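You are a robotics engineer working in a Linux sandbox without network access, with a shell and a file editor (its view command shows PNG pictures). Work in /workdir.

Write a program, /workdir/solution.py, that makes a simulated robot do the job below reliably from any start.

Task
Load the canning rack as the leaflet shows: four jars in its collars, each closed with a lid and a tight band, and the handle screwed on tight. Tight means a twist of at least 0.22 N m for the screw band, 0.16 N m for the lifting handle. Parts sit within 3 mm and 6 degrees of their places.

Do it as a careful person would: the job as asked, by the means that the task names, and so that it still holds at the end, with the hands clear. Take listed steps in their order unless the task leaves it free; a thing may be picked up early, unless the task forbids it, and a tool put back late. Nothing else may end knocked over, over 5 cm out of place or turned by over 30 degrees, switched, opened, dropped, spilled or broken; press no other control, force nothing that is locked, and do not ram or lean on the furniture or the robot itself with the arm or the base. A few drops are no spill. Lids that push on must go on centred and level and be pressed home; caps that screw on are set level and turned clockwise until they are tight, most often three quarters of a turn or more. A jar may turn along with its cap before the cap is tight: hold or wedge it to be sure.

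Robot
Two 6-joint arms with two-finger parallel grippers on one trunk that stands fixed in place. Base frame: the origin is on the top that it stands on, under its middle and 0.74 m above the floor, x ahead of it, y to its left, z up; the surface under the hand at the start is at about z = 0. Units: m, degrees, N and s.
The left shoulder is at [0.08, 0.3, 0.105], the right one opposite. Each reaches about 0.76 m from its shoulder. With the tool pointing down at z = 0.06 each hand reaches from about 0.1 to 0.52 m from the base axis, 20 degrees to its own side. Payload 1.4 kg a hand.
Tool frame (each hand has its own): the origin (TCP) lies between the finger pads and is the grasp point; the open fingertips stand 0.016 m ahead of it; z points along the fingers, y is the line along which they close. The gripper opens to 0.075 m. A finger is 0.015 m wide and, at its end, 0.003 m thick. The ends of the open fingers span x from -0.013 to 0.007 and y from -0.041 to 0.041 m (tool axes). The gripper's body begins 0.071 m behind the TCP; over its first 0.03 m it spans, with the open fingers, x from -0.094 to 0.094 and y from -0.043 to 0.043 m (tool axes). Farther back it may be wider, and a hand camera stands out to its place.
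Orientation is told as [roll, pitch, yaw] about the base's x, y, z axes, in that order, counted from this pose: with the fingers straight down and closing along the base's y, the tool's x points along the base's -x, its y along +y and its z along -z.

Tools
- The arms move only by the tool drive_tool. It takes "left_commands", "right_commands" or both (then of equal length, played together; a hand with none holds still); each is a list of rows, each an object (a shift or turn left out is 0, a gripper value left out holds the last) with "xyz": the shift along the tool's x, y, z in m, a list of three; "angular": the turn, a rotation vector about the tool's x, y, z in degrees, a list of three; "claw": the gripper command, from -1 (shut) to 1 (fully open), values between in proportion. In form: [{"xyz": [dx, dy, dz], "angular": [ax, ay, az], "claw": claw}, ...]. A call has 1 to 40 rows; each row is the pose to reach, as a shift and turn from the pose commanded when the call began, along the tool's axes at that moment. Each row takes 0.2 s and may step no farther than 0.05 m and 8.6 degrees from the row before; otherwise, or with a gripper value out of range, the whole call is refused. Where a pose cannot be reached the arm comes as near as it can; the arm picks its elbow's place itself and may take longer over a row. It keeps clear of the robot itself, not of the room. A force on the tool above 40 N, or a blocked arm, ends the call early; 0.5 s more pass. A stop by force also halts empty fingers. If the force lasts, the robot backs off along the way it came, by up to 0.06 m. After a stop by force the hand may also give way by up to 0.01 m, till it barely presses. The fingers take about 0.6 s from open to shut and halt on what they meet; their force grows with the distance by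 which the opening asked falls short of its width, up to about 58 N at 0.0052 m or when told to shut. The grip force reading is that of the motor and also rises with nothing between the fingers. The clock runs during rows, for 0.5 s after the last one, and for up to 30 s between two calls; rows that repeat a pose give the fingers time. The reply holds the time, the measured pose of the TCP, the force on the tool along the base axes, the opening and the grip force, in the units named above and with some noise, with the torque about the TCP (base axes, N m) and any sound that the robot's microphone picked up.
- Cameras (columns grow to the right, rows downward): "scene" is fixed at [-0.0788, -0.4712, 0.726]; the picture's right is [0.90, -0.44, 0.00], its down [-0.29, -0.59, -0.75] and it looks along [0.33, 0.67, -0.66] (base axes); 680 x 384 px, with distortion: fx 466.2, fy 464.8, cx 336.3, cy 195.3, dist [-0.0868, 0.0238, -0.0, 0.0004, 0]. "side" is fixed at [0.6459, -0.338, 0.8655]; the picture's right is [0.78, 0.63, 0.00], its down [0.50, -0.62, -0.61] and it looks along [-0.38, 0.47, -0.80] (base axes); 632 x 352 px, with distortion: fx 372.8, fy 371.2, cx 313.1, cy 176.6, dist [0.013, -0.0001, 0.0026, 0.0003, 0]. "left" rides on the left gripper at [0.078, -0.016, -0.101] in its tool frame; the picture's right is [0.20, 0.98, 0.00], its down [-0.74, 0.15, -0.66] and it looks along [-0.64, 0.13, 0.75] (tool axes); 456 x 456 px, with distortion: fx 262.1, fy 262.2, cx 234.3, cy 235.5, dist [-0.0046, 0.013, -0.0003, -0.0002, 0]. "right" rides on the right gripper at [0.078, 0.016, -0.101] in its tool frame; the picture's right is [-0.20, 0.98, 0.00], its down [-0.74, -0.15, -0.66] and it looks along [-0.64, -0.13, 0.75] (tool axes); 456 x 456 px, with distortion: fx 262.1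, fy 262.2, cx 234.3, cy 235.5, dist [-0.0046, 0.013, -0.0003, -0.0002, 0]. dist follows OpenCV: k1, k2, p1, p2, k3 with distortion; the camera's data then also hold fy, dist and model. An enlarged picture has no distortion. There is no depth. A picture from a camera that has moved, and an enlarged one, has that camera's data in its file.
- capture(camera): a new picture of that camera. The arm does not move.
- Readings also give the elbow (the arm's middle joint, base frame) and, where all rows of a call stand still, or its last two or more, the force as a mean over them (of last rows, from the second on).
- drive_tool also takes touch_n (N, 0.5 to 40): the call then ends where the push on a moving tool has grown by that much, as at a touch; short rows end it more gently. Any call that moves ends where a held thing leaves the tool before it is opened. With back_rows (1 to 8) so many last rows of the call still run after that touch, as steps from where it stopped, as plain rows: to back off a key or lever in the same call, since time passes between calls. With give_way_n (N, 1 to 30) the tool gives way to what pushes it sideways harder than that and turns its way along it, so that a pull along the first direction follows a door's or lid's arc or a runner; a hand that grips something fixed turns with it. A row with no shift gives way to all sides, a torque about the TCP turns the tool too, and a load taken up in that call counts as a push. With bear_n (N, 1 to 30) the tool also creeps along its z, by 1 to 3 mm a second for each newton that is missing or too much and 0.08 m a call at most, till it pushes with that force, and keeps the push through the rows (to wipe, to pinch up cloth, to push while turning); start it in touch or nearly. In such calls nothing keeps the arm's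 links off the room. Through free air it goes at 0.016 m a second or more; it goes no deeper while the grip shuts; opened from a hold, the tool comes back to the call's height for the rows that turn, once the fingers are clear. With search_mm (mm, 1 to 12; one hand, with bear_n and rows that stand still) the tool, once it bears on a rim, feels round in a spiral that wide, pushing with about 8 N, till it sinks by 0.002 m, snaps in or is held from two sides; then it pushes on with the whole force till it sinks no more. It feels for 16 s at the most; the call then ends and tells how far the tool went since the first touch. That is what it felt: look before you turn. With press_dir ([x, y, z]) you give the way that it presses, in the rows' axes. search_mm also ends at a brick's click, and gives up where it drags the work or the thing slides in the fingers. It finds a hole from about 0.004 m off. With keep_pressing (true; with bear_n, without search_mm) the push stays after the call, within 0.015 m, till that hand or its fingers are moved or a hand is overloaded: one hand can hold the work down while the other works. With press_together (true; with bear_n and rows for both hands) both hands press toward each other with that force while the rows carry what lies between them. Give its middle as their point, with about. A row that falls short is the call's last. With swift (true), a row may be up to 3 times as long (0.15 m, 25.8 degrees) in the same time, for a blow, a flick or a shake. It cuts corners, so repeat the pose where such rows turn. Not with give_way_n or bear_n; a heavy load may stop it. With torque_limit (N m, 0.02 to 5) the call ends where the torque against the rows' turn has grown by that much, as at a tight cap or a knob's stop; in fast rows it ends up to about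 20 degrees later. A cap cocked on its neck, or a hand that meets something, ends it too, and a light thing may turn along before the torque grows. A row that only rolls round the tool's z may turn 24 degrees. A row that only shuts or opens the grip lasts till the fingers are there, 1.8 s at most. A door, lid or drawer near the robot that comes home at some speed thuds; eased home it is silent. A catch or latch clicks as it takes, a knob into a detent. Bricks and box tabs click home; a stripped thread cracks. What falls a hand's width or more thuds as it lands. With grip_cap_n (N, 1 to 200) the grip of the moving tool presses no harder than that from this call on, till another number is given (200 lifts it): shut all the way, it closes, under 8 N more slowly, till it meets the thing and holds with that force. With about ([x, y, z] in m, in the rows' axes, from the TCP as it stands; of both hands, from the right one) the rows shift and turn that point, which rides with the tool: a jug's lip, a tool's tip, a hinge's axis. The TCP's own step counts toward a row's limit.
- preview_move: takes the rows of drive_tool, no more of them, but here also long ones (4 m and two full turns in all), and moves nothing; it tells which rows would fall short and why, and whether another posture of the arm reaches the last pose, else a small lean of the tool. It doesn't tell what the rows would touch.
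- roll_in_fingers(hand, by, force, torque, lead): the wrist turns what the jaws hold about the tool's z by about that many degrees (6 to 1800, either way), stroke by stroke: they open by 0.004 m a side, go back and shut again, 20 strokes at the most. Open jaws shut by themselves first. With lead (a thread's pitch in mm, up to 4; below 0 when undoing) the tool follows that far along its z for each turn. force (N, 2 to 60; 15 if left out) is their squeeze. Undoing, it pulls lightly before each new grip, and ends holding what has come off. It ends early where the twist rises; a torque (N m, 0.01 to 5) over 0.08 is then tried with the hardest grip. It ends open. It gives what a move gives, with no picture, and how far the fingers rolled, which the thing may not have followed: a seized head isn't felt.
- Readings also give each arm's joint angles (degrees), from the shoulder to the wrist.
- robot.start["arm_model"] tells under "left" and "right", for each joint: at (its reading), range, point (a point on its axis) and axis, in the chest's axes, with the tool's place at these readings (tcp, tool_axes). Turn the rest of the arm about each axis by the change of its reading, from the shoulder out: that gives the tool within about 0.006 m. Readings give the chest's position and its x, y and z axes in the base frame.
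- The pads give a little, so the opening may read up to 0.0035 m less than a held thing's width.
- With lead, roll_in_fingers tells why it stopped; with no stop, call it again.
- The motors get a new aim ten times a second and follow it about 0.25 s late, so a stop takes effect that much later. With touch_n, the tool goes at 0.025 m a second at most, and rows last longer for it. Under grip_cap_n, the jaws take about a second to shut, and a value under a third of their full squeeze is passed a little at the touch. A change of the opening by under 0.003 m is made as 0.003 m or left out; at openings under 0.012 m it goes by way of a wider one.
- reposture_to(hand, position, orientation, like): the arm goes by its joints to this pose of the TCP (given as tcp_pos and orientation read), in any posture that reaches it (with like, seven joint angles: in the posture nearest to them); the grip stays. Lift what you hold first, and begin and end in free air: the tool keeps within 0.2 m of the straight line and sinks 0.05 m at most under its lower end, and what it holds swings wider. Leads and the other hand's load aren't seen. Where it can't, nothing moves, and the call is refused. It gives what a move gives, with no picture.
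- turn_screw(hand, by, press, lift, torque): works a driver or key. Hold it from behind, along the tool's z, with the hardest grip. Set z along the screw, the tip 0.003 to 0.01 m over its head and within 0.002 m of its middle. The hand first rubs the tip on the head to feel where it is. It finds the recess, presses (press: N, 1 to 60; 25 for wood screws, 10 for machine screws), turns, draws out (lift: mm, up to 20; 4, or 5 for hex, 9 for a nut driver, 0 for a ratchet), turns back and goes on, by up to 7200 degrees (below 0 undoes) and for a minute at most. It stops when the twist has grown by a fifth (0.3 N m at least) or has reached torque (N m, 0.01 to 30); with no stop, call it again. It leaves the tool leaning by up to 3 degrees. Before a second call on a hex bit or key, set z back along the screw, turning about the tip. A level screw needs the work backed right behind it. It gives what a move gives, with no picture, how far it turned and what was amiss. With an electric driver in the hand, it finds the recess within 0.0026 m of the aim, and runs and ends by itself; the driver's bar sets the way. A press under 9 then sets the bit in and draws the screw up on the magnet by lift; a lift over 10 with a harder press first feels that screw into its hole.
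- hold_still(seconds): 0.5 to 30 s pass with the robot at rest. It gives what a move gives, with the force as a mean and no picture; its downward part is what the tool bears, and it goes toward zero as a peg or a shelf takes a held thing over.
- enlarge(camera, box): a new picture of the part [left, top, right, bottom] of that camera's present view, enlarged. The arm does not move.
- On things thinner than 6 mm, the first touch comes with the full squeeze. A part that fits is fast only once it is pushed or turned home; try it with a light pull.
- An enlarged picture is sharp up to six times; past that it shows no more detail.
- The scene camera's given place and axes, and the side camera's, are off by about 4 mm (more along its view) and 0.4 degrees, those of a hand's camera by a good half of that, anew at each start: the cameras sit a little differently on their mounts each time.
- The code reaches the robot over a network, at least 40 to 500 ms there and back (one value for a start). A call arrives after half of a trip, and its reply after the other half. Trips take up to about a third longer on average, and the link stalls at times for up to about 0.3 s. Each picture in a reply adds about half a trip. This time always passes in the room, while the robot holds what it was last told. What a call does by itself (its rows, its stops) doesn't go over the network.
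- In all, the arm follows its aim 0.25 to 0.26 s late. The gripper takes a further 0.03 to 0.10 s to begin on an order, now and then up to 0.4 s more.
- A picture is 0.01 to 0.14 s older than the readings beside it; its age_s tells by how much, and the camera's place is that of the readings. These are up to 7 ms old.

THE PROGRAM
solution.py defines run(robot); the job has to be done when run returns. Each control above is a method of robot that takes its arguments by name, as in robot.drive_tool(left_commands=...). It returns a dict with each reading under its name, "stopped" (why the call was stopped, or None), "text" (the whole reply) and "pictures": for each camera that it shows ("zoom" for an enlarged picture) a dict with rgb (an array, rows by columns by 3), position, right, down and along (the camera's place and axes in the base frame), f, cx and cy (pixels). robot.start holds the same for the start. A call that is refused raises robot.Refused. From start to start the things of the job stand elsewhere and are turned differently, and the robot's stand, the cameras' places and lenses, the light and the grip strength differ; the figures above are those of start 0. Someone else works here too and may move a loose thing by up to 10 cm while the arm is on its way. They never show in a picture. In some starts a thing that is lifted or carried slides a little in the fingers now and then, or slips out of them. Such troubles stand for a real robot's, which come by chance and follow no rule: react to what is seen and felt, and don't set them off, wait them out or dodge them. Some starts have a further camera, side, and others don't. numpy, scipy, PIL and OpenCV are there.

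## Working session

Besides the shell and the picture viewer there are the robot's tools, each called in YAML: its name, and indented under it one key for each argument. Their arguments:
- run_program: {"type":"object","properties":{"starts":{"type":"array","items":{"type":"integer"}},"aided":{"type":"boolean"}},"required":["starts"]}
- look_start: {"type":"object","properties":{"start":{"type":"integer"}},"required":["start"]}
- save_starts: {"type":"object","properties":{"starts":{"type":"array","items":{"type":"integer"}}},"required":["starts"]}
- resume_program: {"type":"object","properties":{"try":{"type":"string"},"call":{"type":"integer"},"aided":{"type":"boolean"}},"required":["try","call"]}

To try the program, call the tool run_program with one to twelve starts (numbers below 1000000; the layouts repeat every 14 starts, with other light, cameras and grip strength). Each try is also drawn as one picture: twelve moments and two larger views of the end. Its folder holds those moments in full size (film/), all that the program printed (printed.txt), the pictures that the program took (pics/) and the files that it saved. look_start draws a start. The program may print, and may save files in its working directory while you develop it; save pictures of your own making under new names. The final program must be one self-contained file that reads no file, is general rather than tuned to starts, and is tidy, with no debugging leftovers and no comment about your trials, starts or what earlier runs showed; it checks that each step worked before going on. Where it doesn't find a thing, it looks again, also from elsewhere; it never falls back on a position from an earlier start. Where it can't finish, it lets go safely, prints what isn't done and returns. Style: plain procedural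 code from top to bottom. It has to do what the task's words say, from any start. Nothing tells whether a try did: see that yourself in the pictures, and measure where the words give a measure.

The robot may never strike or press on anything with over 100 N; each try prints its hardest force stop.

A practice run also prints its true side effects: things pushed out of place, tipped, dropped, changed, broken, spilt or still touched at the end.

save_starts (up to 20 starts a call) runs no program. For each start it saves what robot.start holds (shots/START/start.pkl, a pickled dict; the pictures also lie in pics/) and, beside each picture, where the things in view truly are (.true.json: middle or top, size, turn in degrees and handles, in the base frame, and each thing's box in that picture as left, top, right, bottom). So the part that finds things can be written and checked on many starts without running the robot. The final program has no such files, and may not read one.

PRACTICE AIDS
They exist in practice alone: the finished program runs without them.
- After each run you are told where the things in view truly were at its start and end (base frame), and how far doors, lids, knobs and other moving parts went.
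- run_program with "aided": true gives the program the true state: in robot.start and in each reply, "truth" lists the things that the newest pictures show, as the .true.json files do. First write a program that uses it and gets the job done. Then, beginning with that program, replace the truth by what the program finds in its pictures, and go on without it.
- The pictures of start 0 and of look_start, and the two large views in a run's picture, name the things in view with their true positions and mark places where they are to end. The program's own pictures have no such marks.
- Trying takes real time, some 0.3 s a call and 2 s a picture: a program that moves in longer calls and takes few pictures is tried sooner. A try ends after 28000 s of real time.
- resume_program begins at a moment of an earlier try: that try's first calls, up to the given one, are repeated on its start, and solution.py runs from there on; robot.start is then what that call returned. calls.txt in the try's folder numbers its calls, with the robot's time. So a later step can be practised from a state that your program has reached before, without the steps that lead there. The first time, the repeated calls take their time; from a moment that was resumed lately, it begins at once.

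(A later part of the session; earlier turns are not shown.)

```bash
cd /workdir; cat src/p8_screw.py
```

```text
# ---------------------------------------------------------------- screwing

# For each thread: the grip, the opening between strokes, the TCP's height over the part's foot, and the pitch.
THREADS = {"band": {"grip": "band", "opening": 0.068, "height": 0.0135, "pitch": 0.004},
           "handle": {"grip": "knob", "opening": 0.046, "height": 0.098, "pitch": 0.00125}}


def turning_range(world, arm, centre, opening):
    """The yaws from and to which the upright hand can turn clockwise about a point in one stroke."""
    obstacles, balls = obstacles_for(world, arm, centre, parked=True), hand_balls(arm["hand"], opening)
    yaws = bearing(arm["hand"], centre)[0] + np.radians(np.arange(130, -131, -5))
    good = []
    for yaw in yaws:
        q = joints_for(arm, (centre, tool_axes(yaw)))
        near, _, *robot = gaps(world, obstacles, arm_balls(arm, q, balls))
        good.append(joint_room(q) > 0.06 and near > 0.004 and min(robot) > 0)
    labels, count = ndimage.label(good)
    run = yaws[labels == 1 + np.argmax(np.bincount(labels)[1:])] if count else yaws[:1]
    return run[0], run[-1]


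def turner_for(world, centre, opening):
    """The arm with the longest stroke about a point, and that stroke's first and last yaw."""
    arm, first, last = max(((arm, *turning_range(world, arm, centre, opening)) for arm in world["arms"].values()),
                           key=lambda choice: choice[1] - choice[2] - bearing(choice[0]["hand"], centre)[1])
    if first - last < np.radians(35):
        raise RuntimeError("no hand has room to turn at the rack")
    return arm, first, last


def yaw_now(arm):
    """The hand's yaw, counted so that it does not jump within the wrist's range."""
    position, axes = tcp_pose(arm)
    direction = bearing(arm["hand"], position)[0]
    return direction + wrap(np.arctan2(-axes[0, 1], axes[1, 1]) - direction)


def turn_about(arm, centre, yaw, step=7.0, **options):
    """Turn the hand about the vertical through centre to this yaw. Returns why it stopped, or None."""
    start, (position, axes) = read_pose(arm["reply"], arm["hand"]), tcp_pose(arm)
    angle = yaw - yaw_now(arm)
    spins = [turn(UP * each) for each in np.linspace(0, angle, min(int(abs(np.degrees(angle)) / step) + 2, 41))[1:]]
    poses = [(centre + spin @ (position - centre), spin @ axes) for spin in spins]
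    return drive(arm, [row_to(start, forward(arm["hand"], joints_for(arm, pose))) for pose in poses], **options)


def pushing(arm, pose, force):
    """The pose to command so that the soft joints, held at this pose, push with that force."""
    q = joints_for(arm, pose)
    tip = forward(arm["hand"], q)[0]
    torques = np.array([(forward(arm["hand"], q + 1e-5 * joint)[0] - tip) @ force / 1e-5 for joint in np.eye(6)])
    return forward(arm["hand"], q + torques / JOINT_STIFFNESS)


def wedge_and_turn(arm, angle):
    """Turn the gripped band while its jar is pressed down and wedged sideways in the collar.

    Returns in how many quarters of the turn the band bore a firm twist.
    """
    position, axes = tcp_pose(arm)

    def command(spin, side):
        turned = turn(-UP * spin) @ axes
        return pushing(arm, (position, turned), turned[:, 0] * side)

    drive(arm, [{}] * 6, bear_n=30)
    stages = [(0, 0)] + [(spin, 5) for spin in np.linspace(0, angle, 5)] + [(angle, 0)]
    twists = []
    for before, after in zip(stages, stages[1:]):
        rows = [row_to(command(*before), command(*stage)) for stage in np.linspace(before, after, 6)[1:]]
        if drive(arm, rows, bear_n=30 if after[1] else 15):
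            break
        twists.append(reading(arm, "moment")[2])
    drive(arm, [{}] * 6, bear_n=2)
    return sum(twist > 0.15 for twist in twists[1:5])


def straddle(world, kind, foot_of):
    """Bring an open hand down round a part that was set on its thread; foot_of() tells where that is.

    Returns the arm, the first and last yaw of its stroke, and the part as seen.
    """
    thread = THREADS[kind]
    for _ in range(3):
        arm, first, last = turner_for(world, foot_of() + UP * thread["height"], thread["opening"])
        above, hover = way_up(arm, (foot_of() + UP * thread["height"], tool_axes(first)), kind)
        travel(world, arm, hover, thread["opening"])
        seen = sight_on_thread(arm, upright(kind, foot_of()), False)
        if seen["score"] > 0.3:
            slide(arm, above or hover)
            lower(arm, (seen["place"] + UP * (thread["height"] + 0.002), tool_axes(first)), 0.025)
            return arm, first, last, seen
        find_rack_again(world, arm)
    raise RuntimeError(f"the {kind} is not to be seen on its thread")


def sight_on_thread(arm, part, depth):
    view = look_at(arm, part["place"] + UP * 0.9 * THREADS[part["kind"]]["height"], 0.045)
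    if part["kind"] == "band":
        return fit_part(view, part, depth=depth)
    return fit_knob(view, part, np.eye(3)[:2], depth)


def screw_down(arm, first, last, part, turned=0.0):
    """Run a part down its thread stroke by stroke, tighten it, and leave it."""
    kind, thread = part["kind"], THREADS[part["kind"]]
    per_metre = 2 * np.pi / thread["pitch"]
    needed = THREAD_TRAVEL * per_metre + np.radians(80)
    stopped, firm, tight = None, 0, False
    for _ in range(int(2 * needed / (first - last)) + 8):
        part = sight_on_thread(arm, part, True)
        height = part["place"][2] - SEAT[kind]
        if part["score"] < 0.25:
            break
        settle(arm, (part["place"] + UP * (thread["height"] + 0.002 - 0.6 * np.clip(height, 0, THREAD_TRAVEL)), tool_axes(first)))
        if kind == "band" and height > 0.002:  # the thread may take some turning to catch
            needed = max(needed, turned + height * per_metre + np.radians(130))
        seated = height < 0.0025 and (turned > needed or bool(stopped))
        set_fingers(arm, 0, grip_cap_n=200 if seated else 25)
        if not holds(arm, thread["grip"]):
            break
        start = yaw_now(arm)
        if seated and kind == "band":
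            firm += wedge_and_turn(arm, min(first - last, np.radians(48)))
            tight = firm >= 3
        else:
            drive(arm, [{}] * 3, bear_n=12)
            if kind == "band":
                turn_about(arm, part["place"], max(last, first - max(needed + 0.2 - turned, 2)), bear_n=12)
            elif seated:
                tight = bool(turn_about(arm, part["place"], max(last, first - np.radians(80)), 2.5, bear_n=12, torque_limit=0.28))
            else:
                stopped = turn_about(arm, part["place"], last, bear_n=12, torque_limit=0.16)
        stroke = start - yaw_now(arm)
        turned += stroke
        set_fingers(arm, thread["opening"])
        if tight:
            break
        turn_about(arm, part["place"], first, 7.8)
        part["place"] = at_height(part["place"], SEAT[kind] + max(height - stroke / per_metre, 0))
    set_fingers(arm, thread["opening"])
    rise(arm, kind)
    if not tight:
        raise RuntimeError(f"the {kind} would not screw down tight")


def screw_band(world, slot):
    screw_down(*straddle(world, "band", lambda: set_down_place(world, slot, "band")))
    world["tight"].add(slot)


# ---------------------------------------------------------------- the handle

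KNOB_IN_HAND = np.array([-0.003, 0.0, GRIPS["knob"]["ahead"]])


def knob_grip(handle, toward):
    """The pose whose fingers lie along the handle and hold its knob, with the camera on the side toward."""
    y = unit(np.cross(-handle["axis"], toward))
    axes = np.stack([np.cross(y, -handle["axis"]), y, -handle["axis"]], 1)
    return handle["place"] + handle["axis"] * GRIPS["knob"]["height"] - axes @ KNOB_IN_HAND, axes


def knob_grips(held):
    """The other hand's grips on the knob that keep clear of the hand on the shaft, in that hand's frame."""
    giving, taking = (np.concatenate([hand_balls(hand, GRIPS[grip]["opening"]) for hand in HANDS]) for grip in ("handle", "knob"))
    grips = [knob_grip(held, knob_grip(held, -UP)[1] @ turn(UP * spin)[:, 0]) for spin in np.radians([0, 35, -35, 70, -70])]
    return [grip for grip in grips if ball_gap(giving, np.c_[grip[0] + taking[:, :3] @ grip[1].T, taking[:, 3]]) > 0.008]


def shaft_grip(world, arm, handle):
    """The least cost of gripping the lying handle by its shaft, and the pose for that."""
    obstacles = obstacles_for(world, arm, middle_of(handle), parked=True)
    along = unit(handle["axis"] * [1, 1, 0])
    fingers = hand_balls(arm["hand"], GRIPS["handle"]["width"])
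    choices = [(np.inf, None)]
    for way, lean, tilt in product((0, 180), (0, 12, -12, 24, -24, 34), (0, 10, -10, 20, -20)):
        axes = turn(along * np.radians(tilt)) @ tool_axes(np.arctan2(along[1], along[0]) + np.radians(way), np.radians(lean))
        pose = grip_pose(handle, axes)
        held = held_by(pose, handle)
        if ball_gap(fingers, part_balls(held)[[0, -1]]) > 0 and knob_grips(held):
            choices.append((pose_cost(world, arm, obstacles, pose, held) + (lean / 25) ** 2 + (tilt / 14) ** 2, pose))
    return min(choices, key=lambda choice: choice[0])


def backed(pose, by):
    return pose[0] - by * pose[1][:, 2], pose[1]


def meeting(world, giver, taker):
    """The two hands' poses for passing the handle, where both arms have the most room."""
    plain, grips = knob_grip(giver["held"], -UP), knob_grips(giver["held"])
    balls = hand_balls(taker["hand"], GRIPS["knob"]["opening"])
    choices = []
    for x, y, z, heading, lean, twist in product((0.22, 0.3, 0.38), (-0.07, 0, 0.07), (0.2, 0.26), (30, 55, 80, 105),
                                                 (35, 55, 75, 95), range(60, 301, 30)):
        axes = tool_axes(-SIDE[taker["hand"]] * np.radians(heading), np.radians(lean)) @ turn(UP * np.radians(twist))
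        pose = compose((np.array([x, y, z]), axes), invert(plain))
        room = joint_room(joints_for(giver, pose))
        for grip in grips * bool(room > 0.1):
            choices.append((min(room, joint_room(joints_for(taker, compose(pose, grip)))), pose, compose(pose, grip)))
    obstacles = [obstacles_for(world, arm, parked=True) for arm in (giver, taker)]

    def cost(choice):
        joints = [[joints_for(arm, backed(pose, by)) for by in (0, 0.06)] for arm, pose in zip((giver, taker), choice[1:])]
        giving, taking = arm_balls(giver, joints[0][0], tool_balls(giver)), arm_balls(taker, joints[1][0], balls)
        links = min(ball_gap(giving[-9:], taking), ball_gap(giving, taking[-9:]))
        lowest = min((each[:-8, 2] - each[:-8, 3]).min() for each in (giving, taking))
        return (crowding(world, obstacles[0], giving) + crowding(world, obstacles[1], taking) + 100 * max(0.03 - links, 0)
                + 100 * max(0.1 - lowest, 0) + 10 * max(0.4 - min(map(joint_room, joints[0] + joints[1])), 0))

    best = min(sorted(choices, key=lambda choice: -choice[0])[:80], key=cost, default=None)
    if best is None or cost(best) > 6:
        raise RuntimeError("the hands have no room to pass the handle")
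    return best[1:]


def hand_over(world, giver, taker):
    """Pass the handle from the hand that holds its shaft to the other, which takes its knob."""
    poses = meeting(world, giver, taker)
    travel(world, giver, poses[0])
    for _ in range(3):
        if not holds(giver):
            let_slip(world, giver)
            return False
        handle = moved_part(tcp_pose(giver), giver["held"])
        pose = knob_grip(handle, poses[1][1][:, 0])
        go_to(world, taker, backed(pose, 0.06), GRIPS["knob"]["opening"])
        slide(taker, backed(pose, 0.035))
        seen = fit_knob(look_at(taker, handle["place"] + 0.095 * handle["axis"], 0.045), handle, pose[1].T[:2])
        handle = seen if seen["score"] > 0.25 else handle
        pose = knob_grip(handle, pose[1][:, 0])
        settle(taker, backed(pose, 0.035))
        if creep(taker, pose, pose[1][:, 2], 0) < 0.006:
            settle(taker, pose, 0.001, 2)
            set_fingers(taker, 0, grip_cap_n=GRIPS["knob"]["force"])
        if holds(taker, "knob"):
            giver["held"], taker["held"] = None, {**held_by(pose, handle, "knob"), "level": TOOL_DOWN}
            set_fingers(giver, 0.04)
            slide(giver, backed(tcp_pose(giver), 0.06))
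            return True
        set_fingers(taker, GRIPS["knob"]["opening"])
        slide(taker, backed(pose, 0.06))
    set_aside(world, giver, giver)
    return False


def with_socket_at(arm, point, yaw):
    """The most upright pose that the arm reaches with the held handle's socket at a point, or None."""
    axes = turn(np.cross(tool_axes(yaw) @ arm["held"]["axis"], UP)) @ tool_axes(yaw)
    direction = bearing(arm["hand"], point)[0]
    leaning = [turn(lean * np.array([np.sin(direction), -np.cos(direction), 0])) @ axes for lean in np.radians(np.arange(0, 31, 2))]
    return next((pose for pose in ((point - each @ arm["held"]["place"], each) for each in leaning) if reaches(arm, pose, 0.05)), None)


def way_to_stud(arm, stud, yaws):
    """The poses down to the stud at the first of these yaws that allows them all, the last one upright."""
    for yaw in yaws:
        way = [with_socket_at(arm, at_height(stud, z), yaw) for z in (0.088, 0.075, 0.06, 0.045, 0.03, SEAT["handle"] + THREAD_TRAVEL)]
        if all(way) and (way[-2][1] @ arm["held"]["axis"])[2] > 0.999:
            return way, yaw
    raise RuntimeError("the stud is out of reach")


def sits_on_stud(world, arm, pose):
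    """Whether the held handle has sunk to this pose and its socket is seen right over the stud."""
    view = look_at(arm, world["rack"][0], 0.045)
    track_stud(world, view)
    seat = at_height(world["rack"][0], SEAT["handle"] + THREAD_TRAVEL)
    places = level_grid(seat, 0.01, 0.0005).reshape(-1, 3)
    scores = outline_score({**view, "held": None}, "socket", places, UP, 1.5)
    return tcp_pose(arm)[0][2] < pose[0][2] + 0.004 and scores.max() > 0.25 and apart(places[scores.argmax()], seat) < 0.0018


def put_on_stud(world, arm, first, last):
    """Set the handle, held by its knob, on the stud. Returns whether it sits there."""
    for _ in range(4):
        way, yaw = way_to_stud(arm, world["rack"][0], np.arange(first, last + 0.5, -0.2))
        if travel(world, arm, way[0]) or not holds(arm):
            break
        measure_held(arm)
        if not track_rack(world, look(arm)):
            find_rack_again(world, arm)
            continue
        way, yaw = way_to_stud(arm, world["rack"][0], np.arange(yaw, last + 0.5, -0.2))
        follow(arm, [joints_for(arm, pose) for pose in way[:4]], 0.012)
        measure_held(arm)
        track_stud(world, look_at(arm, world["rack"][0], 0.045))
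        way, yaw = way_to_stud(arm, world["rack"][0], np.arange(yaw, last + 0.5, -0.2))
        lower(arm, way[-1], 0.012)
        if holds(arm) and sits_on_stud(world, arm, way[-1]):
            return True
        if holds(arm) and feel_home(arm, way[-1]) < 0.004 and sits_on_stud(world, arm, way[-1]):
            return True
        follow(arm, [joints_for(arm, pose) for pose in [raised(tcp_pose(arm), 0.015)] + way[-3::-1]], 0.015)
    if holds(arm):
        set_aside(world, arm, other_arm(world, arm))
    else:
        let_slip(world, arm)
    return False


def mount_handle(world):
    """Do the next thing that brings the handle on to the stud and makes it tight."""
    thread = THREADS["handle"]
    if world["handle_on"]:
        screw_down(*straddle(world, "handle", lambda: at_height(world["rack"][0], SEAT["handle"] + THREAD_TRAVEL / 2)))
        world["tight"].add("handle")
        return
    handles = loose_parts(world, "handle", 1)
    if not handles:
        raise RuntimeError("the handle was not found")
    grips = {hand: shaft_grip(world, arm, handles[0]) for hand, arm in world["arms"].items()}
    plans = []
    for taker in world["arms"].values():
        first, last = turning_range(world, taker, at_height(world["rack"][0], SEAT["handle"] + 0.104), thread["opening"])
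        slowness = 8 / (first - last) if first - last > 1 else np.inf
        plans += [(grips[arm["hand"]][0] + slowness + DETOUR["handle"] * (arm is taker), arm, taker, first, last)
                  for arm in world["arms"].values()]
    cost, arm, taker, first, last = min(plans, key=lambda plan: plan[0])
    if cost > 2 * COSTLY:
        forget(world, handles[0])
        raise RuntimeError("the handle or the stud is out of reach")
    if not pick_up(world, arm, handles[0], grips[arm["hand"]][1]):
        return
    if arm is taker:
        set_aside(world, arm, other_arm(world, arm))
    elif hand_over(world, arm, taker) and put_on_stud(world, taker, first, last):
        handle = upright("handle", moved_part(tcp_pose(taker), taker["held"])["place"])
        world["handle_on"], start = True, yaw_now(taker)
        drive(taker, [{}] * 3, bear_n=8)
        turn_about(taker, handle["place"], last, bear_n=8, torque_limit=0.16)
        taker["held"], turned = None, start - yaw_now(taker)
        set_fingers(taker, thread["opening"])
        turn_about(taker, handle["place"], first, 7.8)
        screw_down(taker, first, last, handle, turned)
        world["tight"].add("handle")
```

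```bash
cd /workdir; cat src/p2_vision.py
```

```text
# ---------------------------------------------------------------- pictures

def make_view(picture, pose):
    """A picture together with its lens and the pose of its camera."""
    lens = np.array([[picture["f"], 0, picture["cx"]], [0, picture.get("fy", picture["f"]), picture["cy"]],
                     [0, 0, 1]], float)
    return {"rgb": np.asarray(picture["rgb"], np.float32), "lens": lens, "pose": pose,
            "dist": np.array(picture.get("dist", np.zeros(5)), float)}


def fixed_view(picture):
    axes = np.stack([picture["right"], picture["down"], picture["along"]], 1)
    return make_view(picture, (np.array(picture["position"], float), Rotation.from_matrix(axes).as_matrix()))


def project(view, points):
    """Pixel positions of points; those behind the camera or far to its side land outside the picture."""
    local = (np.asarray(points) - view["pose"][0]) @ view["pose"][1]
    depth = np.maximum(local[..., 2], 1e-6)
    x, y = np.clip(local[..., 0] / depth, -2, 2), np.clip(local[..., 1] / depth, -2, 2)
    k1, k2, p1, p2, k3 = view["dist"]
    r2 = x * x + y * y
    gain = 1 + r2 * (k1 + r2 * (k2 + r2 * k3))
    u = x * gain + 2 * p1 * x * y + p2 * (r2 + 2 * x * x)
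    v = y * gain + 2 * p2 * x * y + p1 * (r2 + 2 * y * y)
    lens = view["lens"]
    return np.stack([lens[0, 0] * u + lens[0, 2], lens[1, 1] * v + lens[1, 2]], -1)


def sight_lines(view, pixels):
    flat = cv2.undistortPoints(np.asarray(pixels, float).reshape(-1, 1, 2), view["lens"], view["dist"])
    return unit(np.c_[flat.reshape(-1, 2), np.ones(len(flat))]) @ view["pose"][1].T


def on_level(view, pixels, z):
    """Where the sight lines through pixels meet the level z."""
    lines = sight_lines(view, pixels)
    return view["pose"][0] + lines * ((z - view["pose"][0][2]) / lines[:, 2])[:, None]


def sample(image, pixels):
    """The picture's values at pixel positions given as a rows by columns by 2 array."""
    pixels = pixels.astype(np.float32)
    return cv2.remap(image, pixels[..., 0], pixels[..., 1], cv2.INTER_CUBIC, borderMode=cv2.BORDER_REPLICATE)


def in_picture(view, pixels, border=1):
    rows, columns = view["rgb"].shape[:2]
    return np.all((pixels >= border) & (pixels <= np.array([columns, rows]) - 1 - border), -1)


def level_grid(centre, half, step):
    """Points of a level square about centre: rows run along x and columns along y."""
    ticks = np.arange(-round(half / step), round(half / step) + 1) * step
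    return np.asarray(centre) + np.stack(np.broadcast_arrays(ticks[:, None], ticks[None, :], 0.0), -1)


def circle(radius, count):
    angles = np.arange(count) * 2 * np.pi / count
    return radius * np.stack([np.cos(angles), np.sin(angles), 0 * angles], 1)


# ---------------------------------------------------------------- the rack's holes

def find_holes(view, centre, half):
    """Pixel positions of dark dots of the holes' size on the level of the rack's plate."""
    step = 0.0005
    grid = level_grid(at_height(centre, PLATE_TOP), half, step)
    pixels = project(view, grid)
    grey = np.maximum(sample(view["rgb"], pixels).mean(2), 0) + 8
    shade = np.log(grey)
    smooth = cv2.GaussianBlur(shade, (0, 0), 2.2)
    blob = cv2.GaussianBlur(shade, (0, 0), 5.8) - cv2.GaussianBlur(shade, (0, 0), 2.9)
    inside = ndimage.minimum_filter(in_picture(view, pixels), 17, mode="constant")
    inside[:10], inside[-10:], inside[:, :10], inside[:, -10:] = False, False, False, False
    ring = np.round(circle(8.5, 12)).astype(int)
    down, across = np.mgrid[-7:8, -7:8]
    dots = []
    for row, column in zip(*np.nonzero((blob == ndimage.maximum_filter(blob, 9)) & (blob > 0.05) & inside)):
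        around = np.sort(smooth[row + ring[:, 0], column + ring[:, 1]])
        if around[0] - smooth[row, column] < 0.3:
            continue
        light, dark = np.exp(around[3]), np.exp(smooth[row, column])
        patch = grey[row - 7:row + 8, column - 7:column + 8]
        weight = np.clip(0.75 - (patch - dark) / (light - dark), 0, 0.5) * (np.hypot(down, across) < 7.2)
        shift = np.array([(weight * down).sum(), (weight * across).sum(), 0]) / weight.sum()
        dots.append(grid[row, column] + shift * step)
    return project(view, np.array(dots).reshape(-1, 3))


def grow_lattice(points, seed, side):
    """Number the points that lie on the square lattice through seed with this side, growing outward."""
    mapping = np.array([[side[0], -side[1], seed[0]], [side[1], side[0], seed[1]], [0, 0, 1]])
    for reach, slack in ((1.5, 0.2), (2.5, 0.2), (4, 0.2), (6, 0.2), (9, 0.17), (16, 0.14), (16, 0.1)):
        exact = cv2.perspectiveTransform(points[None], np.linalg.inv(mapping))[0]
        index = np.round(exact)
        good = (np.hypot(*(exact - index).T) < slack) & (np.hypot(*index.T) < reach)
        design = np.c_[index[good], np.ones(good.sum())]
        if good.sum() < 3 or np.linalg.matrix_rank(design) < 3:
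            return np.zeros(len(points), bool), index
        mapping = np.vstack([np.linalg.lstsq(design, points[good], rcond=None)[0].T, [0, 0, 1]])
        if good.sum() >= 14 and np.linalg.svd(index[good] - index[good].mean(0))[1][1] > 4:
            mapping = cv2.findHomography(index[good], points[good])[0]
        if mapping is None or abs(np.linalg.det(mapping)) < 1e-9:
            return np.zeros(len(points), bool), index
    return good, index


def hole_is_hidden(places, eye):
    """Whether holes (in the rack's frame) are missing or hidden from the eye by the boss or a collar."""
    hidden = (np.abs(places[:, :2]).max(1) > HOLE_PITCH * HOLE_ROWS / 2) | (np.hypot(*places[:, :2].T) < BOSS_RADIUS)
    at_rim = places + (eye - places) * (COLLAR_TOP - PLATE_TOP) / (eye[2] - PLATE_TOP)
    for collar in collar_places((np.zeros(3), np.eye(3))):
        foot, rim = np.hypot(*(places - collar)[:, :2].T), np.hypot(*(at_rim - collar)[:, :2].T)
        hidden |= (np.minimum(foot, rim) < COLLAR_OUTER) & (np.maximum(foot, rim) > COLLAR_INNER)
    return hidden


def collar_places(rack):
    corners = np.array([[1, 1, 0], [-1, 1, 0], [-1, -1, 0], [1, -1, 0]]) * COLLAR_OFFSET
    return rack[0] + corners @ rack[1].T


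def solve_camera(view, points, pixels, guess):
    """The camera pose that sees points at pixels, and the median error in pixels."""
    shift, axes = invert(guess)
    spin, shift = cv2.Rodrigues(axes)[0], shift.reshape(3, 1).copy()
    keep = np.ones(len(points), bool)
    for _ in range(3):
        _, spin, shift = cv2.solvePnP(points[keep], pixels[keep], view["lens"], view["dist"], spin, shift, True)
        pose = invert((shift.ravel(), turn(spin.ravel())))
        error = np.hypot(*(project({**view, "pose": pose}, points) - pixels).T)
        keep = error < max(3 * np.median(error), 0.15)
    return pose, np.median(error)


def sight_rack(view, centre, half, known=None, trusted=True):
    """The rack's pose as this view has it, from the holes near centre; None if they do not tell.

    The pose has all six freedoms, so that it shows the error of the camera's pose as well. An earlier
    pose settles which of the four like sides is which and, if trusted, a count of the rows left in doubt.
    """
    pixels = find_holes(view, centre, half)
    if len(pixels) < 10:
        return None
    points = on_level(view, pixels, PLATE_TOP)[:, :2]
    gaps, near = cKDTree(points).query(points, 4)
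    misfit = np.abs(gaps[:, 1:3] / HOLE_PITCH - 1).max(1)
    seeds = np.argsort(misfit + 0.1 * np.abs(gaps[:, 3] / HOLE_PITCH - 1))[:12]
    good, index = max((grow_lattice(points, points[k], points[near[k, 1]] - points[k]) for k in seeds),
                      key=lambda fit: fit[0].sum())
    if good.sum() < 10:
        return None
    points, pixels = points[good], pixels[good]
    lattice = np.c_[index[good] * HOLE_PITCH, np.full(len(points), PLATE_TOP)]
    affine = np.linalg.lstsq(np.c_[lattice[:, :2], np.ones(len(points))], points, rcond=None)[0]
    rough = at_height(affine[2], 0), turn(UP * np.arctan2(affine[0, 1], affine[0, 0]))
    eye, error = solve_camera(view, lattice, pixels, compose(invert(rough), view["pose"]))
    found = compose(view["pose"], invert(eye))
    if error > 0.6 or found[1][2, 2] < np.cos(np.radians(12)) or abs(found[0][2]) > 0.04:
        return None
    choices = []
    for i in np.arange(-HOLE_ROWS, HOLE_ROWS) + 0.5:
        for j in np.arange(-HOLE_ROWS, HOLE_ROWS) + 0.5:
            middle = np.array([i, j, 0]) * HOLE_PITCH
            if (np.abs(lattice - middle).max(1) > HOLE_PITCH * HOLE_ROWS / 2).sum() > 3:
                continue
            place = found[0] + found[1] @ middle
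            misses = hole_is_hidden(lattice - middle, eye[0] - middle).sum()
            moved = known is None or not trusted or np.hypot(*(place - known[0])[:2]) > HOLE_PITCH / 2
            choices.append((misses + 3.5 * moved, misses, place))
    choices.sort(key=lambda choice: choice[0])
    if not choices or choices[0][1] > 0.15 * len(lattice) or (choices[1:] and choices[1][0] - choices[0][0] < 3):
        return None
    quarters = [found[1] @ turn(UP * k * np.pi / 2) for k in range(4)]
    axes = max(quarters, key=lambda m: m[:, 0] @ (np.eye(3) if known is None else known[1])[:, 0])
    return choices[0][2], axes


def levelled(pose):
    return at_height(pose[0], 0), turn(UP * np.arctan2(pose[1][1, 0] - pose[1][0, 1], pose[1][0, 0] + pose[1][1, 1]))



# ---------------------------------------------------------------- outlines

def edges_of(view):
    """The picture's thin edges, as unit vectors at twice the angle of their normals; faint ones shorter."""
    if "edges" not in view:
        blur = np.clip(view["lens"][0, 0] / 350, 1.0, 2.2)
        shade = cv2.GaussianBlur(np.log(view["rgb"] + 20), (0, 0), blur)
        slope = cv2.Sobel(shade, -1, 1, 0, scale=blur / 8) + 1j * cv2.Sobel(shade, -1, 0, 1, scale=blur / 8)
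        doubled = (slope ** 2).sum(2)
        size, normal = np.sqrt(np.abs(doubled)), np.exp(0.5j * np.angle(doubled))
        pixels = np.dstack(np.meshgrid(np.arange(size.shape[1]), np.arange(size.shape[0])))
        across = np.dstack([normal.real, normal.imag])
        ridge = (size >= sample(size, pixels + across)) & (size > sample(size, pixels - across))
        edges = normal ** 2 * ridge * np.clip(size / 0.06, 0, 1) * np.abs(across).max(2) ** -1
        view["edges"] = np.dstack([edges.real, edges.imag]).astype(np.float32)
    return view["edges"]


def edge_support(view, points, tangents, slack):
    """For each point of an outline: about 1 if an edge runs along it within slack pixels, else about 0."""
    field = cv2.GaussianBlur(edges_of(view), (0, 0), slack) * np.float32(np.sqrt(2 * np.pi) * slack)
    pixels = project(view, points)
    way = project(view, points + 1e-4 * tangents) - pixels
    doubled = np.exp(2j * np.arctan2(way[..., 0], -way[..., 1]))
    found = np.stack([ndimage.map_coordinates(field[..., k], [pixels[..., 1], pixels[..., 0]], order=1) for k in (0, 1)])
    return np.clip(found[0] * doubled.real + found[1] * doubled.imag, -1, 1)


def outline(kind, places, axes, eye):
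    """Points and tangents of the outline that a part shows the eye, for arrays of its place and axis."""
    angles = (np.arange(32) + 0.5) * np.pi / 16
    marks = [(height, radius, np.cos(angle), np.sin(angle), 0, 0) for height, radius, low, high in RIMS[kind]
             for angle in angles[::1 if radius > 0.012 else 2] if low <= np.cos(angle) <= high]
    for low, first, high, last in FLANKS.get(kind, []):
        marks += [(low + part * (high - low), first + part * (last - first), 0, side, 1, (last - first) / (high - low))
                  for part in np.linspace(0, 1, int((high - low) / 0.006) + 3) for side in (-1, 1)]
    height, radius, cosine, sine, flank, slope = np.array(marks).T[..., None]
    axes = np.asarray(axes)[..., None, :]
    middles = np.asarray(places)[..., None, :] + height * axes
    along = ((middles - eye) * axes).sum(-1, keepdims=True)
    off = middles - eye - along * axes
    grazing = np.clip((slope * along - radius) / np.linalg.norm(off, axis=-1, keepdims=True), -1, 1)
    cosine, sine = np.where(flank, grazing, cosine), np.where(flank, sine * np.sqrt(1 - grazing ** 2), sine)
    outward = cosine * unit(off) + sine * np.cross(axes, unit(off))
    return middles + radius * outward, np.where(flank, axes + slope * outward, np.cross(axes, outward))


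def hand_mask(view):
    """Which pixels of a hand camera's picture show the hand itself or what it holds."""
    if "mask" not in view:
        mask = np.zeros(view["rgb"].shape[:2], np.uint8)
        own = {**view, "pose": camera_mount(view["hand"], np.zeros(17))}
        half = view["opening"] / 2
        corners = [(FINGER_CORNERS + [0, half, 0]) * [1, side, 1] for side in (-1, 1)]
        corners.append(np.array([[x, y, -0.058] for x in (0.007, -0.5) for y in (-0.1, 0.1)] + [[0.007, 0, -0.09]]))
        if view["held"]:
            corners.append(outline(view["held"]["kind"], view["held"]["place"], view["held"]["axis"], own["pose"][0])[0])
        for each in corners:
            cv2.fillConvexPoly(mask, cv2.convexHull(project(own, each).astype(np.int32)), 1)
        view["mask"] = ndimage.distance_transform_edt(mask == 0) < 0.04 * view["lens"][0, 0]
    return view["mask"]


def lookup(view, image, points):
    """An image's values at the pixels where the view has these points; zero outside the picture."""
    pixels = project(view, points)
    return ndimage.map_coordinates(image, [pixels[..., 1] + 0.5, pixels[..., 0] + 0.5], order=0, prefilter=False)


def outline_score(view, kind, places, axes, slack):
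    """The mean support of a part's outline; what the view cannot see of it counts for nothing."""
    points, tangents = outline(kind, places, axes, view["pose"][0])
    return (edge_support(view, points, tangents, slack) * lookup(view, ~hand_mask(view), points)).mean(-1)


def climb(score, count, pixels, least_slack=1.0):
    """The values, count of them, at which score(values, slack) is highest, and that score.

    The search goes from coarse to fine; a value of one stands for a move of about that many pixels.
    """
    ticks = np.stack(np.meshgrid(*[np.arange(-2, 3)] * count), -1).reshape(-1, count)
    values, scale = np.zeros(count), 1.0
    while scale * pixels > 0.15 * least_slack:
        scores = score(values + scale * ticks, max(least_slack, 1.2 * scale * pixels))
        values = values + scale * ticks[scores.argmax()]
        scale /= 2
    return values, scores.max()


def fit_part(view, part, shifts=np.eye(3)[:2], depth=False, swings=(), pivot=0.0, doubt=0.004):
    """The part fitted to the view from a guess that is off by doubt at most, with its score.

    It may move along shifts, with depth also toward the camera, and swing about the point pivot up its axis.
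    """
    kind, axis = part["kind"], part["axis"]
    sight = part["place"] + axis * RIMS[kind][0][0] - view["pose"][0]
    pixel = np.linalg.norm(sight) / view["lens"][0, 0]
    step = max(1.5 * pixel, doubt / 4)
    shifts = np.array([step * shift for shift in shifts] + [0.012 * sight] * depth).reshape(-1, 3)
    swings = np.reshape(swings, (-1, 3)) * step / 0.05

    def placed(values):
        turned = unit(axis + values[..., len(shifts):] @ swings)
        return part["place"] + values[..., :len(shifts)] @ shifts + (axis - turned) * pivot, turned

    values, score = climb(lambda values, slack: outline_score(view, kind, *placed(values), slack),
                          len(shifts) + len(swings), step / pixel, max(1.0, 0.0003 / pixel))
    return {**part, **dict(zip(("place", "axis"), placed(values))), "score": score}


def fit_resting(view, part, depth=False):
    """fit_part for a part that stands or lies on something level."""
    if part["axis"][2] > 0.5:
        return fit_part(view, part, depth=depth)
    return fit_part(view, part, swings=np.cross(UP, part["axis"]), pivot=LENGTH[part["kind"]] / 2)


def fit_held(view, part, closing):
    """fit_part for a round part that may have slid between the fingers or, if flat, tipped about their line."""
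    level, height, flat = unit(np.cross(closing, UP)), GRIPS[part["kind"]]["height"], part["kind"] != "jar"
    ahead, down, tip = np.mgrid[-0.008:0.009:0.002, -0.004:0.021:0.002, -0.4 * flat:0.4 * flat + 0.01:0.08].reshape(3, -1, 1)
    axes = unit(part["axis"] + tip * level)
    places = part["place"] + ahead * level - down * UP + (part["axis"] - axes) * height
    scores = outline_score(view, part["kind"], places, axes, 5) - (np.abs(ahead) + np.abs(down) + 0.04 * np.abs(tip))[:, 0]
    slid = max((fit_part(view, {**part, "place": places[k], "axis": axes[k]}, depth=True, swings=[level] * flat, pivot=height)
                for k in np.argsort(-scores)[:2]), key=lambda fit: fit["score"])
    plain = fit_part(view, part, depth=True)
    return slid if slid["score"] > plain["score"] + (0.12 if flat else 0.04) else plain


def fit_knob(view, handle, shifts, depth=False):
    """The handle, seen from its top, shifted to where the view has its knob."""
    return {**fit_part(view, {**handle, "kind": "knob"}, shifts, depth, doubt=0.01), "kind": "handle"}


def fit_socket(view, handle, swings):
    """The handle, seen from its top, swung about its knob to where the view has its socket."""
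    length = HANDLE_LENGTH - KNOB_MIDDLE
    axes = unit(handle["axis"] + np.mgrid[-0.024:0.024:0.0005, -0.005:0.005:0.0005].reshape(2, -1).T @ swings / length)
    places = handle["place"] + (handle["axis"] - axes) * length
    best = outline_score(view, "socket", places, axes, 1.5).argmax()
    guess = {**handle, "kind": "socket", "place": places[best], "axis": axes[best]}
    return {**fit_part(view, guess, [], False, swings / 4, length, 0), "kind": "handle"}


def upright(kind, place):
    return {"kind": kind, "place": np.asarray(place, float), "axis": UP}


# ---------------------------------------------------------------- colours and finding parts

def chroma_of(view):
    """Log ratios of red to green and of green to blue."""
    shade = np.log(cv2.GaussianBlur(view["rgb"], (0, 0), 1.2) + 8)
    return shade[..., :2] - shade[..., 1:]


def bench_chroma(views):
    """The commonest warm chroma in these views, which is the bench's."""
    chroma = np.concatenate([chroma_of(view)[~hand_mask(view)][::7] for view in views])
    counts, first, second = np.histogram2d(*chroma.T, [np.arange(0, 0.6, 0.01), np.arange(0.18, 1, 0.01)])
    row, column = np.unravel_index(ndimage.gaussian_filter(counts, 3).argmax(), counts.shape)
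    return np.array([first[row], second[column]]) + 0.005


def colours_of(view, bench):
    """Masks of the colours that tell the parts apart, judged against the bench's chroma."""
    red, yellow = np.moveaxis(chroma_of(view) - bench, 2, 0)
    hue = red - 0.35 * yellow
    grey = cv2.GaussianBlur(view["rgb"].mean(2), (0, 0), 1.2)
    free = ~hand_mask(view)
    glare = view["rgb"][..., 0] > 238
    wood = free & (hue < 0.08) & (hue > -0.07 - 0.07 * glare) & (yellow > -0.1) & (yellow < 0.45)
    light = np.median(grey[wood]) if wood.any() else 128
    return {"wood": wood & (grey > 0.25 * light), "red": free & (hue > 0.25), "ruddy": free & (hue > 0.12),
            "gold": free & (hue < -0.065) & (yellow > -0.2), "dark": free & (grey < 0.5 * light) & (yellow < 0.05),
            "grey": free & (yellow < -0.12) & (hue < 0.1)}


def share(view, mask, places, offsets):
    """For each place, the share of the points at these offsets from it that have the mask's colour."""
    return lookup(view, mask, np.asarray(places)[..., None, :] + offsets).mean(-1)


def has_colour(view, colours, kind, places):
    """Whether an upright part standing at each of these places fits the colours that the view has there."""
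    if kind == "jar":
        return share(view, colours["red"], places, np.r_[circle(0.014, 8) + UP * 0.055, circle(0.014, 8) + UP * 0.03]) > 0.4
    if kind == "lid":
        return share(view, colours["gold"], places, np.r_[circle(0.017, 10), circle(0.005, 6)] + UP * 0.004) > 0.6
    return share(view, colours["gold"], places, circle(0.0225, 16) + UP * 0.014) > 0.45


def level_places(view, z, stride):
    """Points of the level z behind every stride-th pixel, up to 65 degrees off the vertical."""
    rows, columns = np.nonzero(~hand_mask(view)[::stride, ::stride])
    lines = sight_lines(view, stride * np.c_[columns, rows])
    lines = lines[lines[:, 2] < -np.cos(np.radians(65))]
    return view["pose"][0] + lines * ((z - view["pose"][0][2]) / lines[:, 2:])


def best_fits(view, kind, places, axes):
    """Fits from the best of these guesses that lie apart from each other."""
    found = []
    scores = outline_score(view, kind, places, axes, 1.6) if len(places) else np.zeros(0)
    while len(scores) and scores.max() > 0.225 and len(found) < 8:
        best = scores.argmax()
        found.append(fit_resting(view, {"kind": kind, "place": places[best], "axis": axes[best]}))
        scores[np.linalg.norm(places - places[best], axis=1) < LENGTH.get(kind, 0.015) + 0.02] = 0
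    return [part for part in found if part["score"] > LEAST_SCORE[kind]]


def find_round_parts(view, colours):
    found = []
    for kind, z in (("jar", 0), ("lid", PEDESTAL_TOP), ("lid", 0), ("band", 0)):
        top = UP * RIMS[kind][0][0]
        places = level_places(view, z + top[2], 2) - top
        places = places[has_colour(view, colours, kind, places)]
        found += best_fits(view, kind, places, np.tile(UP, (len(places), 1)))
    return found


def find_fallen_jars(view, colours, standing):
    """Jars that lie on their sides, away from the parts that are clearly seen standing."""
    middles = np.unique(np.round(level_places(view, RADIUS["jar"], 2) / 0.002) * 0.002, axis=0)
    middles = middles[share(view, colours["ruddy"], middles, circle(0.019, 10)) > 0.85]
    for part in standing:
        middles = middles[(np.hypot(*(middles - part["place"])[:, :2].T) > 0.045) | (part["score"] < 0.5)]
    middles = middles[::len(middles) // 300 + 1]
    axes = np.tile(circle(1, 48), (len(middles), 1))
    return best_fits(view, "fallen jar", np.repeat(middles, 48, 0) - axes * LENGTH["fallen jar"] / 2, axes)


def colours_along(view, colours, sockets, axes):
    """For lying handles: the shares of grey and of dark along the shaft, and of bench on either side of it."""
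    shaft = np.linspace(0.005, 0.075, 8)[:, None] * axes[..., None, :]
    aside = 0.015 * np.cross(UP, axes)[..., None, :]
    return [share(view, colours[name], sockets, shaft + side * aside)
            for name, side in (("grey", 0), ("dark", 0), ("wood", -1), ("wood", 1))]


def find_handle(view, colours):
    """The handle lies on its black knob and its socket; its axis runs from the socket to the knob."""
    knobs = level_places(view, KNOB_RADIUS, 3)
    knobs = knobs[(share(view, colours["dark"], knobs, circle(0.007, 8)) > 0.7)
                  & (share(view, colours["dark"], knobs, circle(0.026, 12)) < 0.55)]
    axes = unit(circle(1, 120) + UP * 0.06)
    sockets = knobs[:, None] - axes * (HANDLE_LENGTH - KNOB_MIDDLE)
    grey, _, *sides = colours_along(view, colours, sockets, axes)
    fitting = (grey > 0.6) & (np.add(*sides) > 0.6)
    found = []
    for handle in best_fits(view, "handle", sockets[fitting], np.broadcast_to(axes, sockets.shape)[fitting]):
        _, dark, *sides = colours_along(view, colours, handle["place"], handle["axis"])
        if handle["score"] > 0.55 or (dark < 0.3 and min(sides) > 0.2):
            found.append(handle)
    return found
```

```bash
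cd /workdir; for s in 22 26 18 19; do echo == $s; grep -n -E "STOP|pick_up False|put_in_slot False|sits False|let_slip|find_rack_again|SEARCH|Error|SOUND|set_aside" runs/040_start$s/log.txt | cut -c1-260 | grep -v "torque_limit" | head -30; done
```

```text
== 22
38:[ 117  215.4] pick_up False l [176.  240.3 134.9] q [-18. -21. 120.  85.  -0. -24.] lean 0 F [-0.9, 1.5, -1.3] M [0.04, -0.01, 0.0] w 0.075 g 0.0
252:[ 507  896.2]      STOP {} stopped in row 3 (right hand): the force on the tool passed its limit at 52 N (the readings are from after the stop); the commanded pose is now the me
254:[ 509  897.9]        STOP {} stopped in row 4 (right hand): the force on the tool passed its limit at 47 N (the readings are from after the stop); the commanded pose is now the me
256:[ 515  904.7] pick_up False r [ 512.7 -220.9  130.5] q [ 8. 39. 49. 84.  7. 72.] lean 11 F [4.6, 1.2, 1.5] M [-0.05, 0.01, -0.01] w 0.072 g 0.0
263:[ 531  931.7]   find_rack_again
== 26
350:[ 742 1348.8]        STOP {'grip_cap_n': 25} stopped in row 1 (left hand): the held thing left the tool; the commanded pose is now the measured one
366:    raise RuntimeError(f"the {kind} would not screw down tight")
367:RuntimeError: the handle would not screw down tight
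== 18
39:[ 111  228.7] pick_up False l [171.8 376.2 135.1] q [ 42. -22. 119.  79.  -1. -25.] lean 0 F [-0.7, -0.3, -1.0] M [-0.01, -0.04, -0.01] w 0.0749 g 0.0
60:[ 147  304.4] set_aside
263:[ 538 1064.8] set_aside
== 19
66:[ 150  272.2] SEARCH jar
318:[ 699 1248.7]   pick_up False r [ 370.9 -266.1  115.7] q [ 5.  9. 96. 69. 10. 57.] lean 12 F [4.5, -0.7, 1.4] M [0.0, 0.02, 0.05] w 0.0305 g 0.0
325:[ 713 1274.3]   set_aside
```

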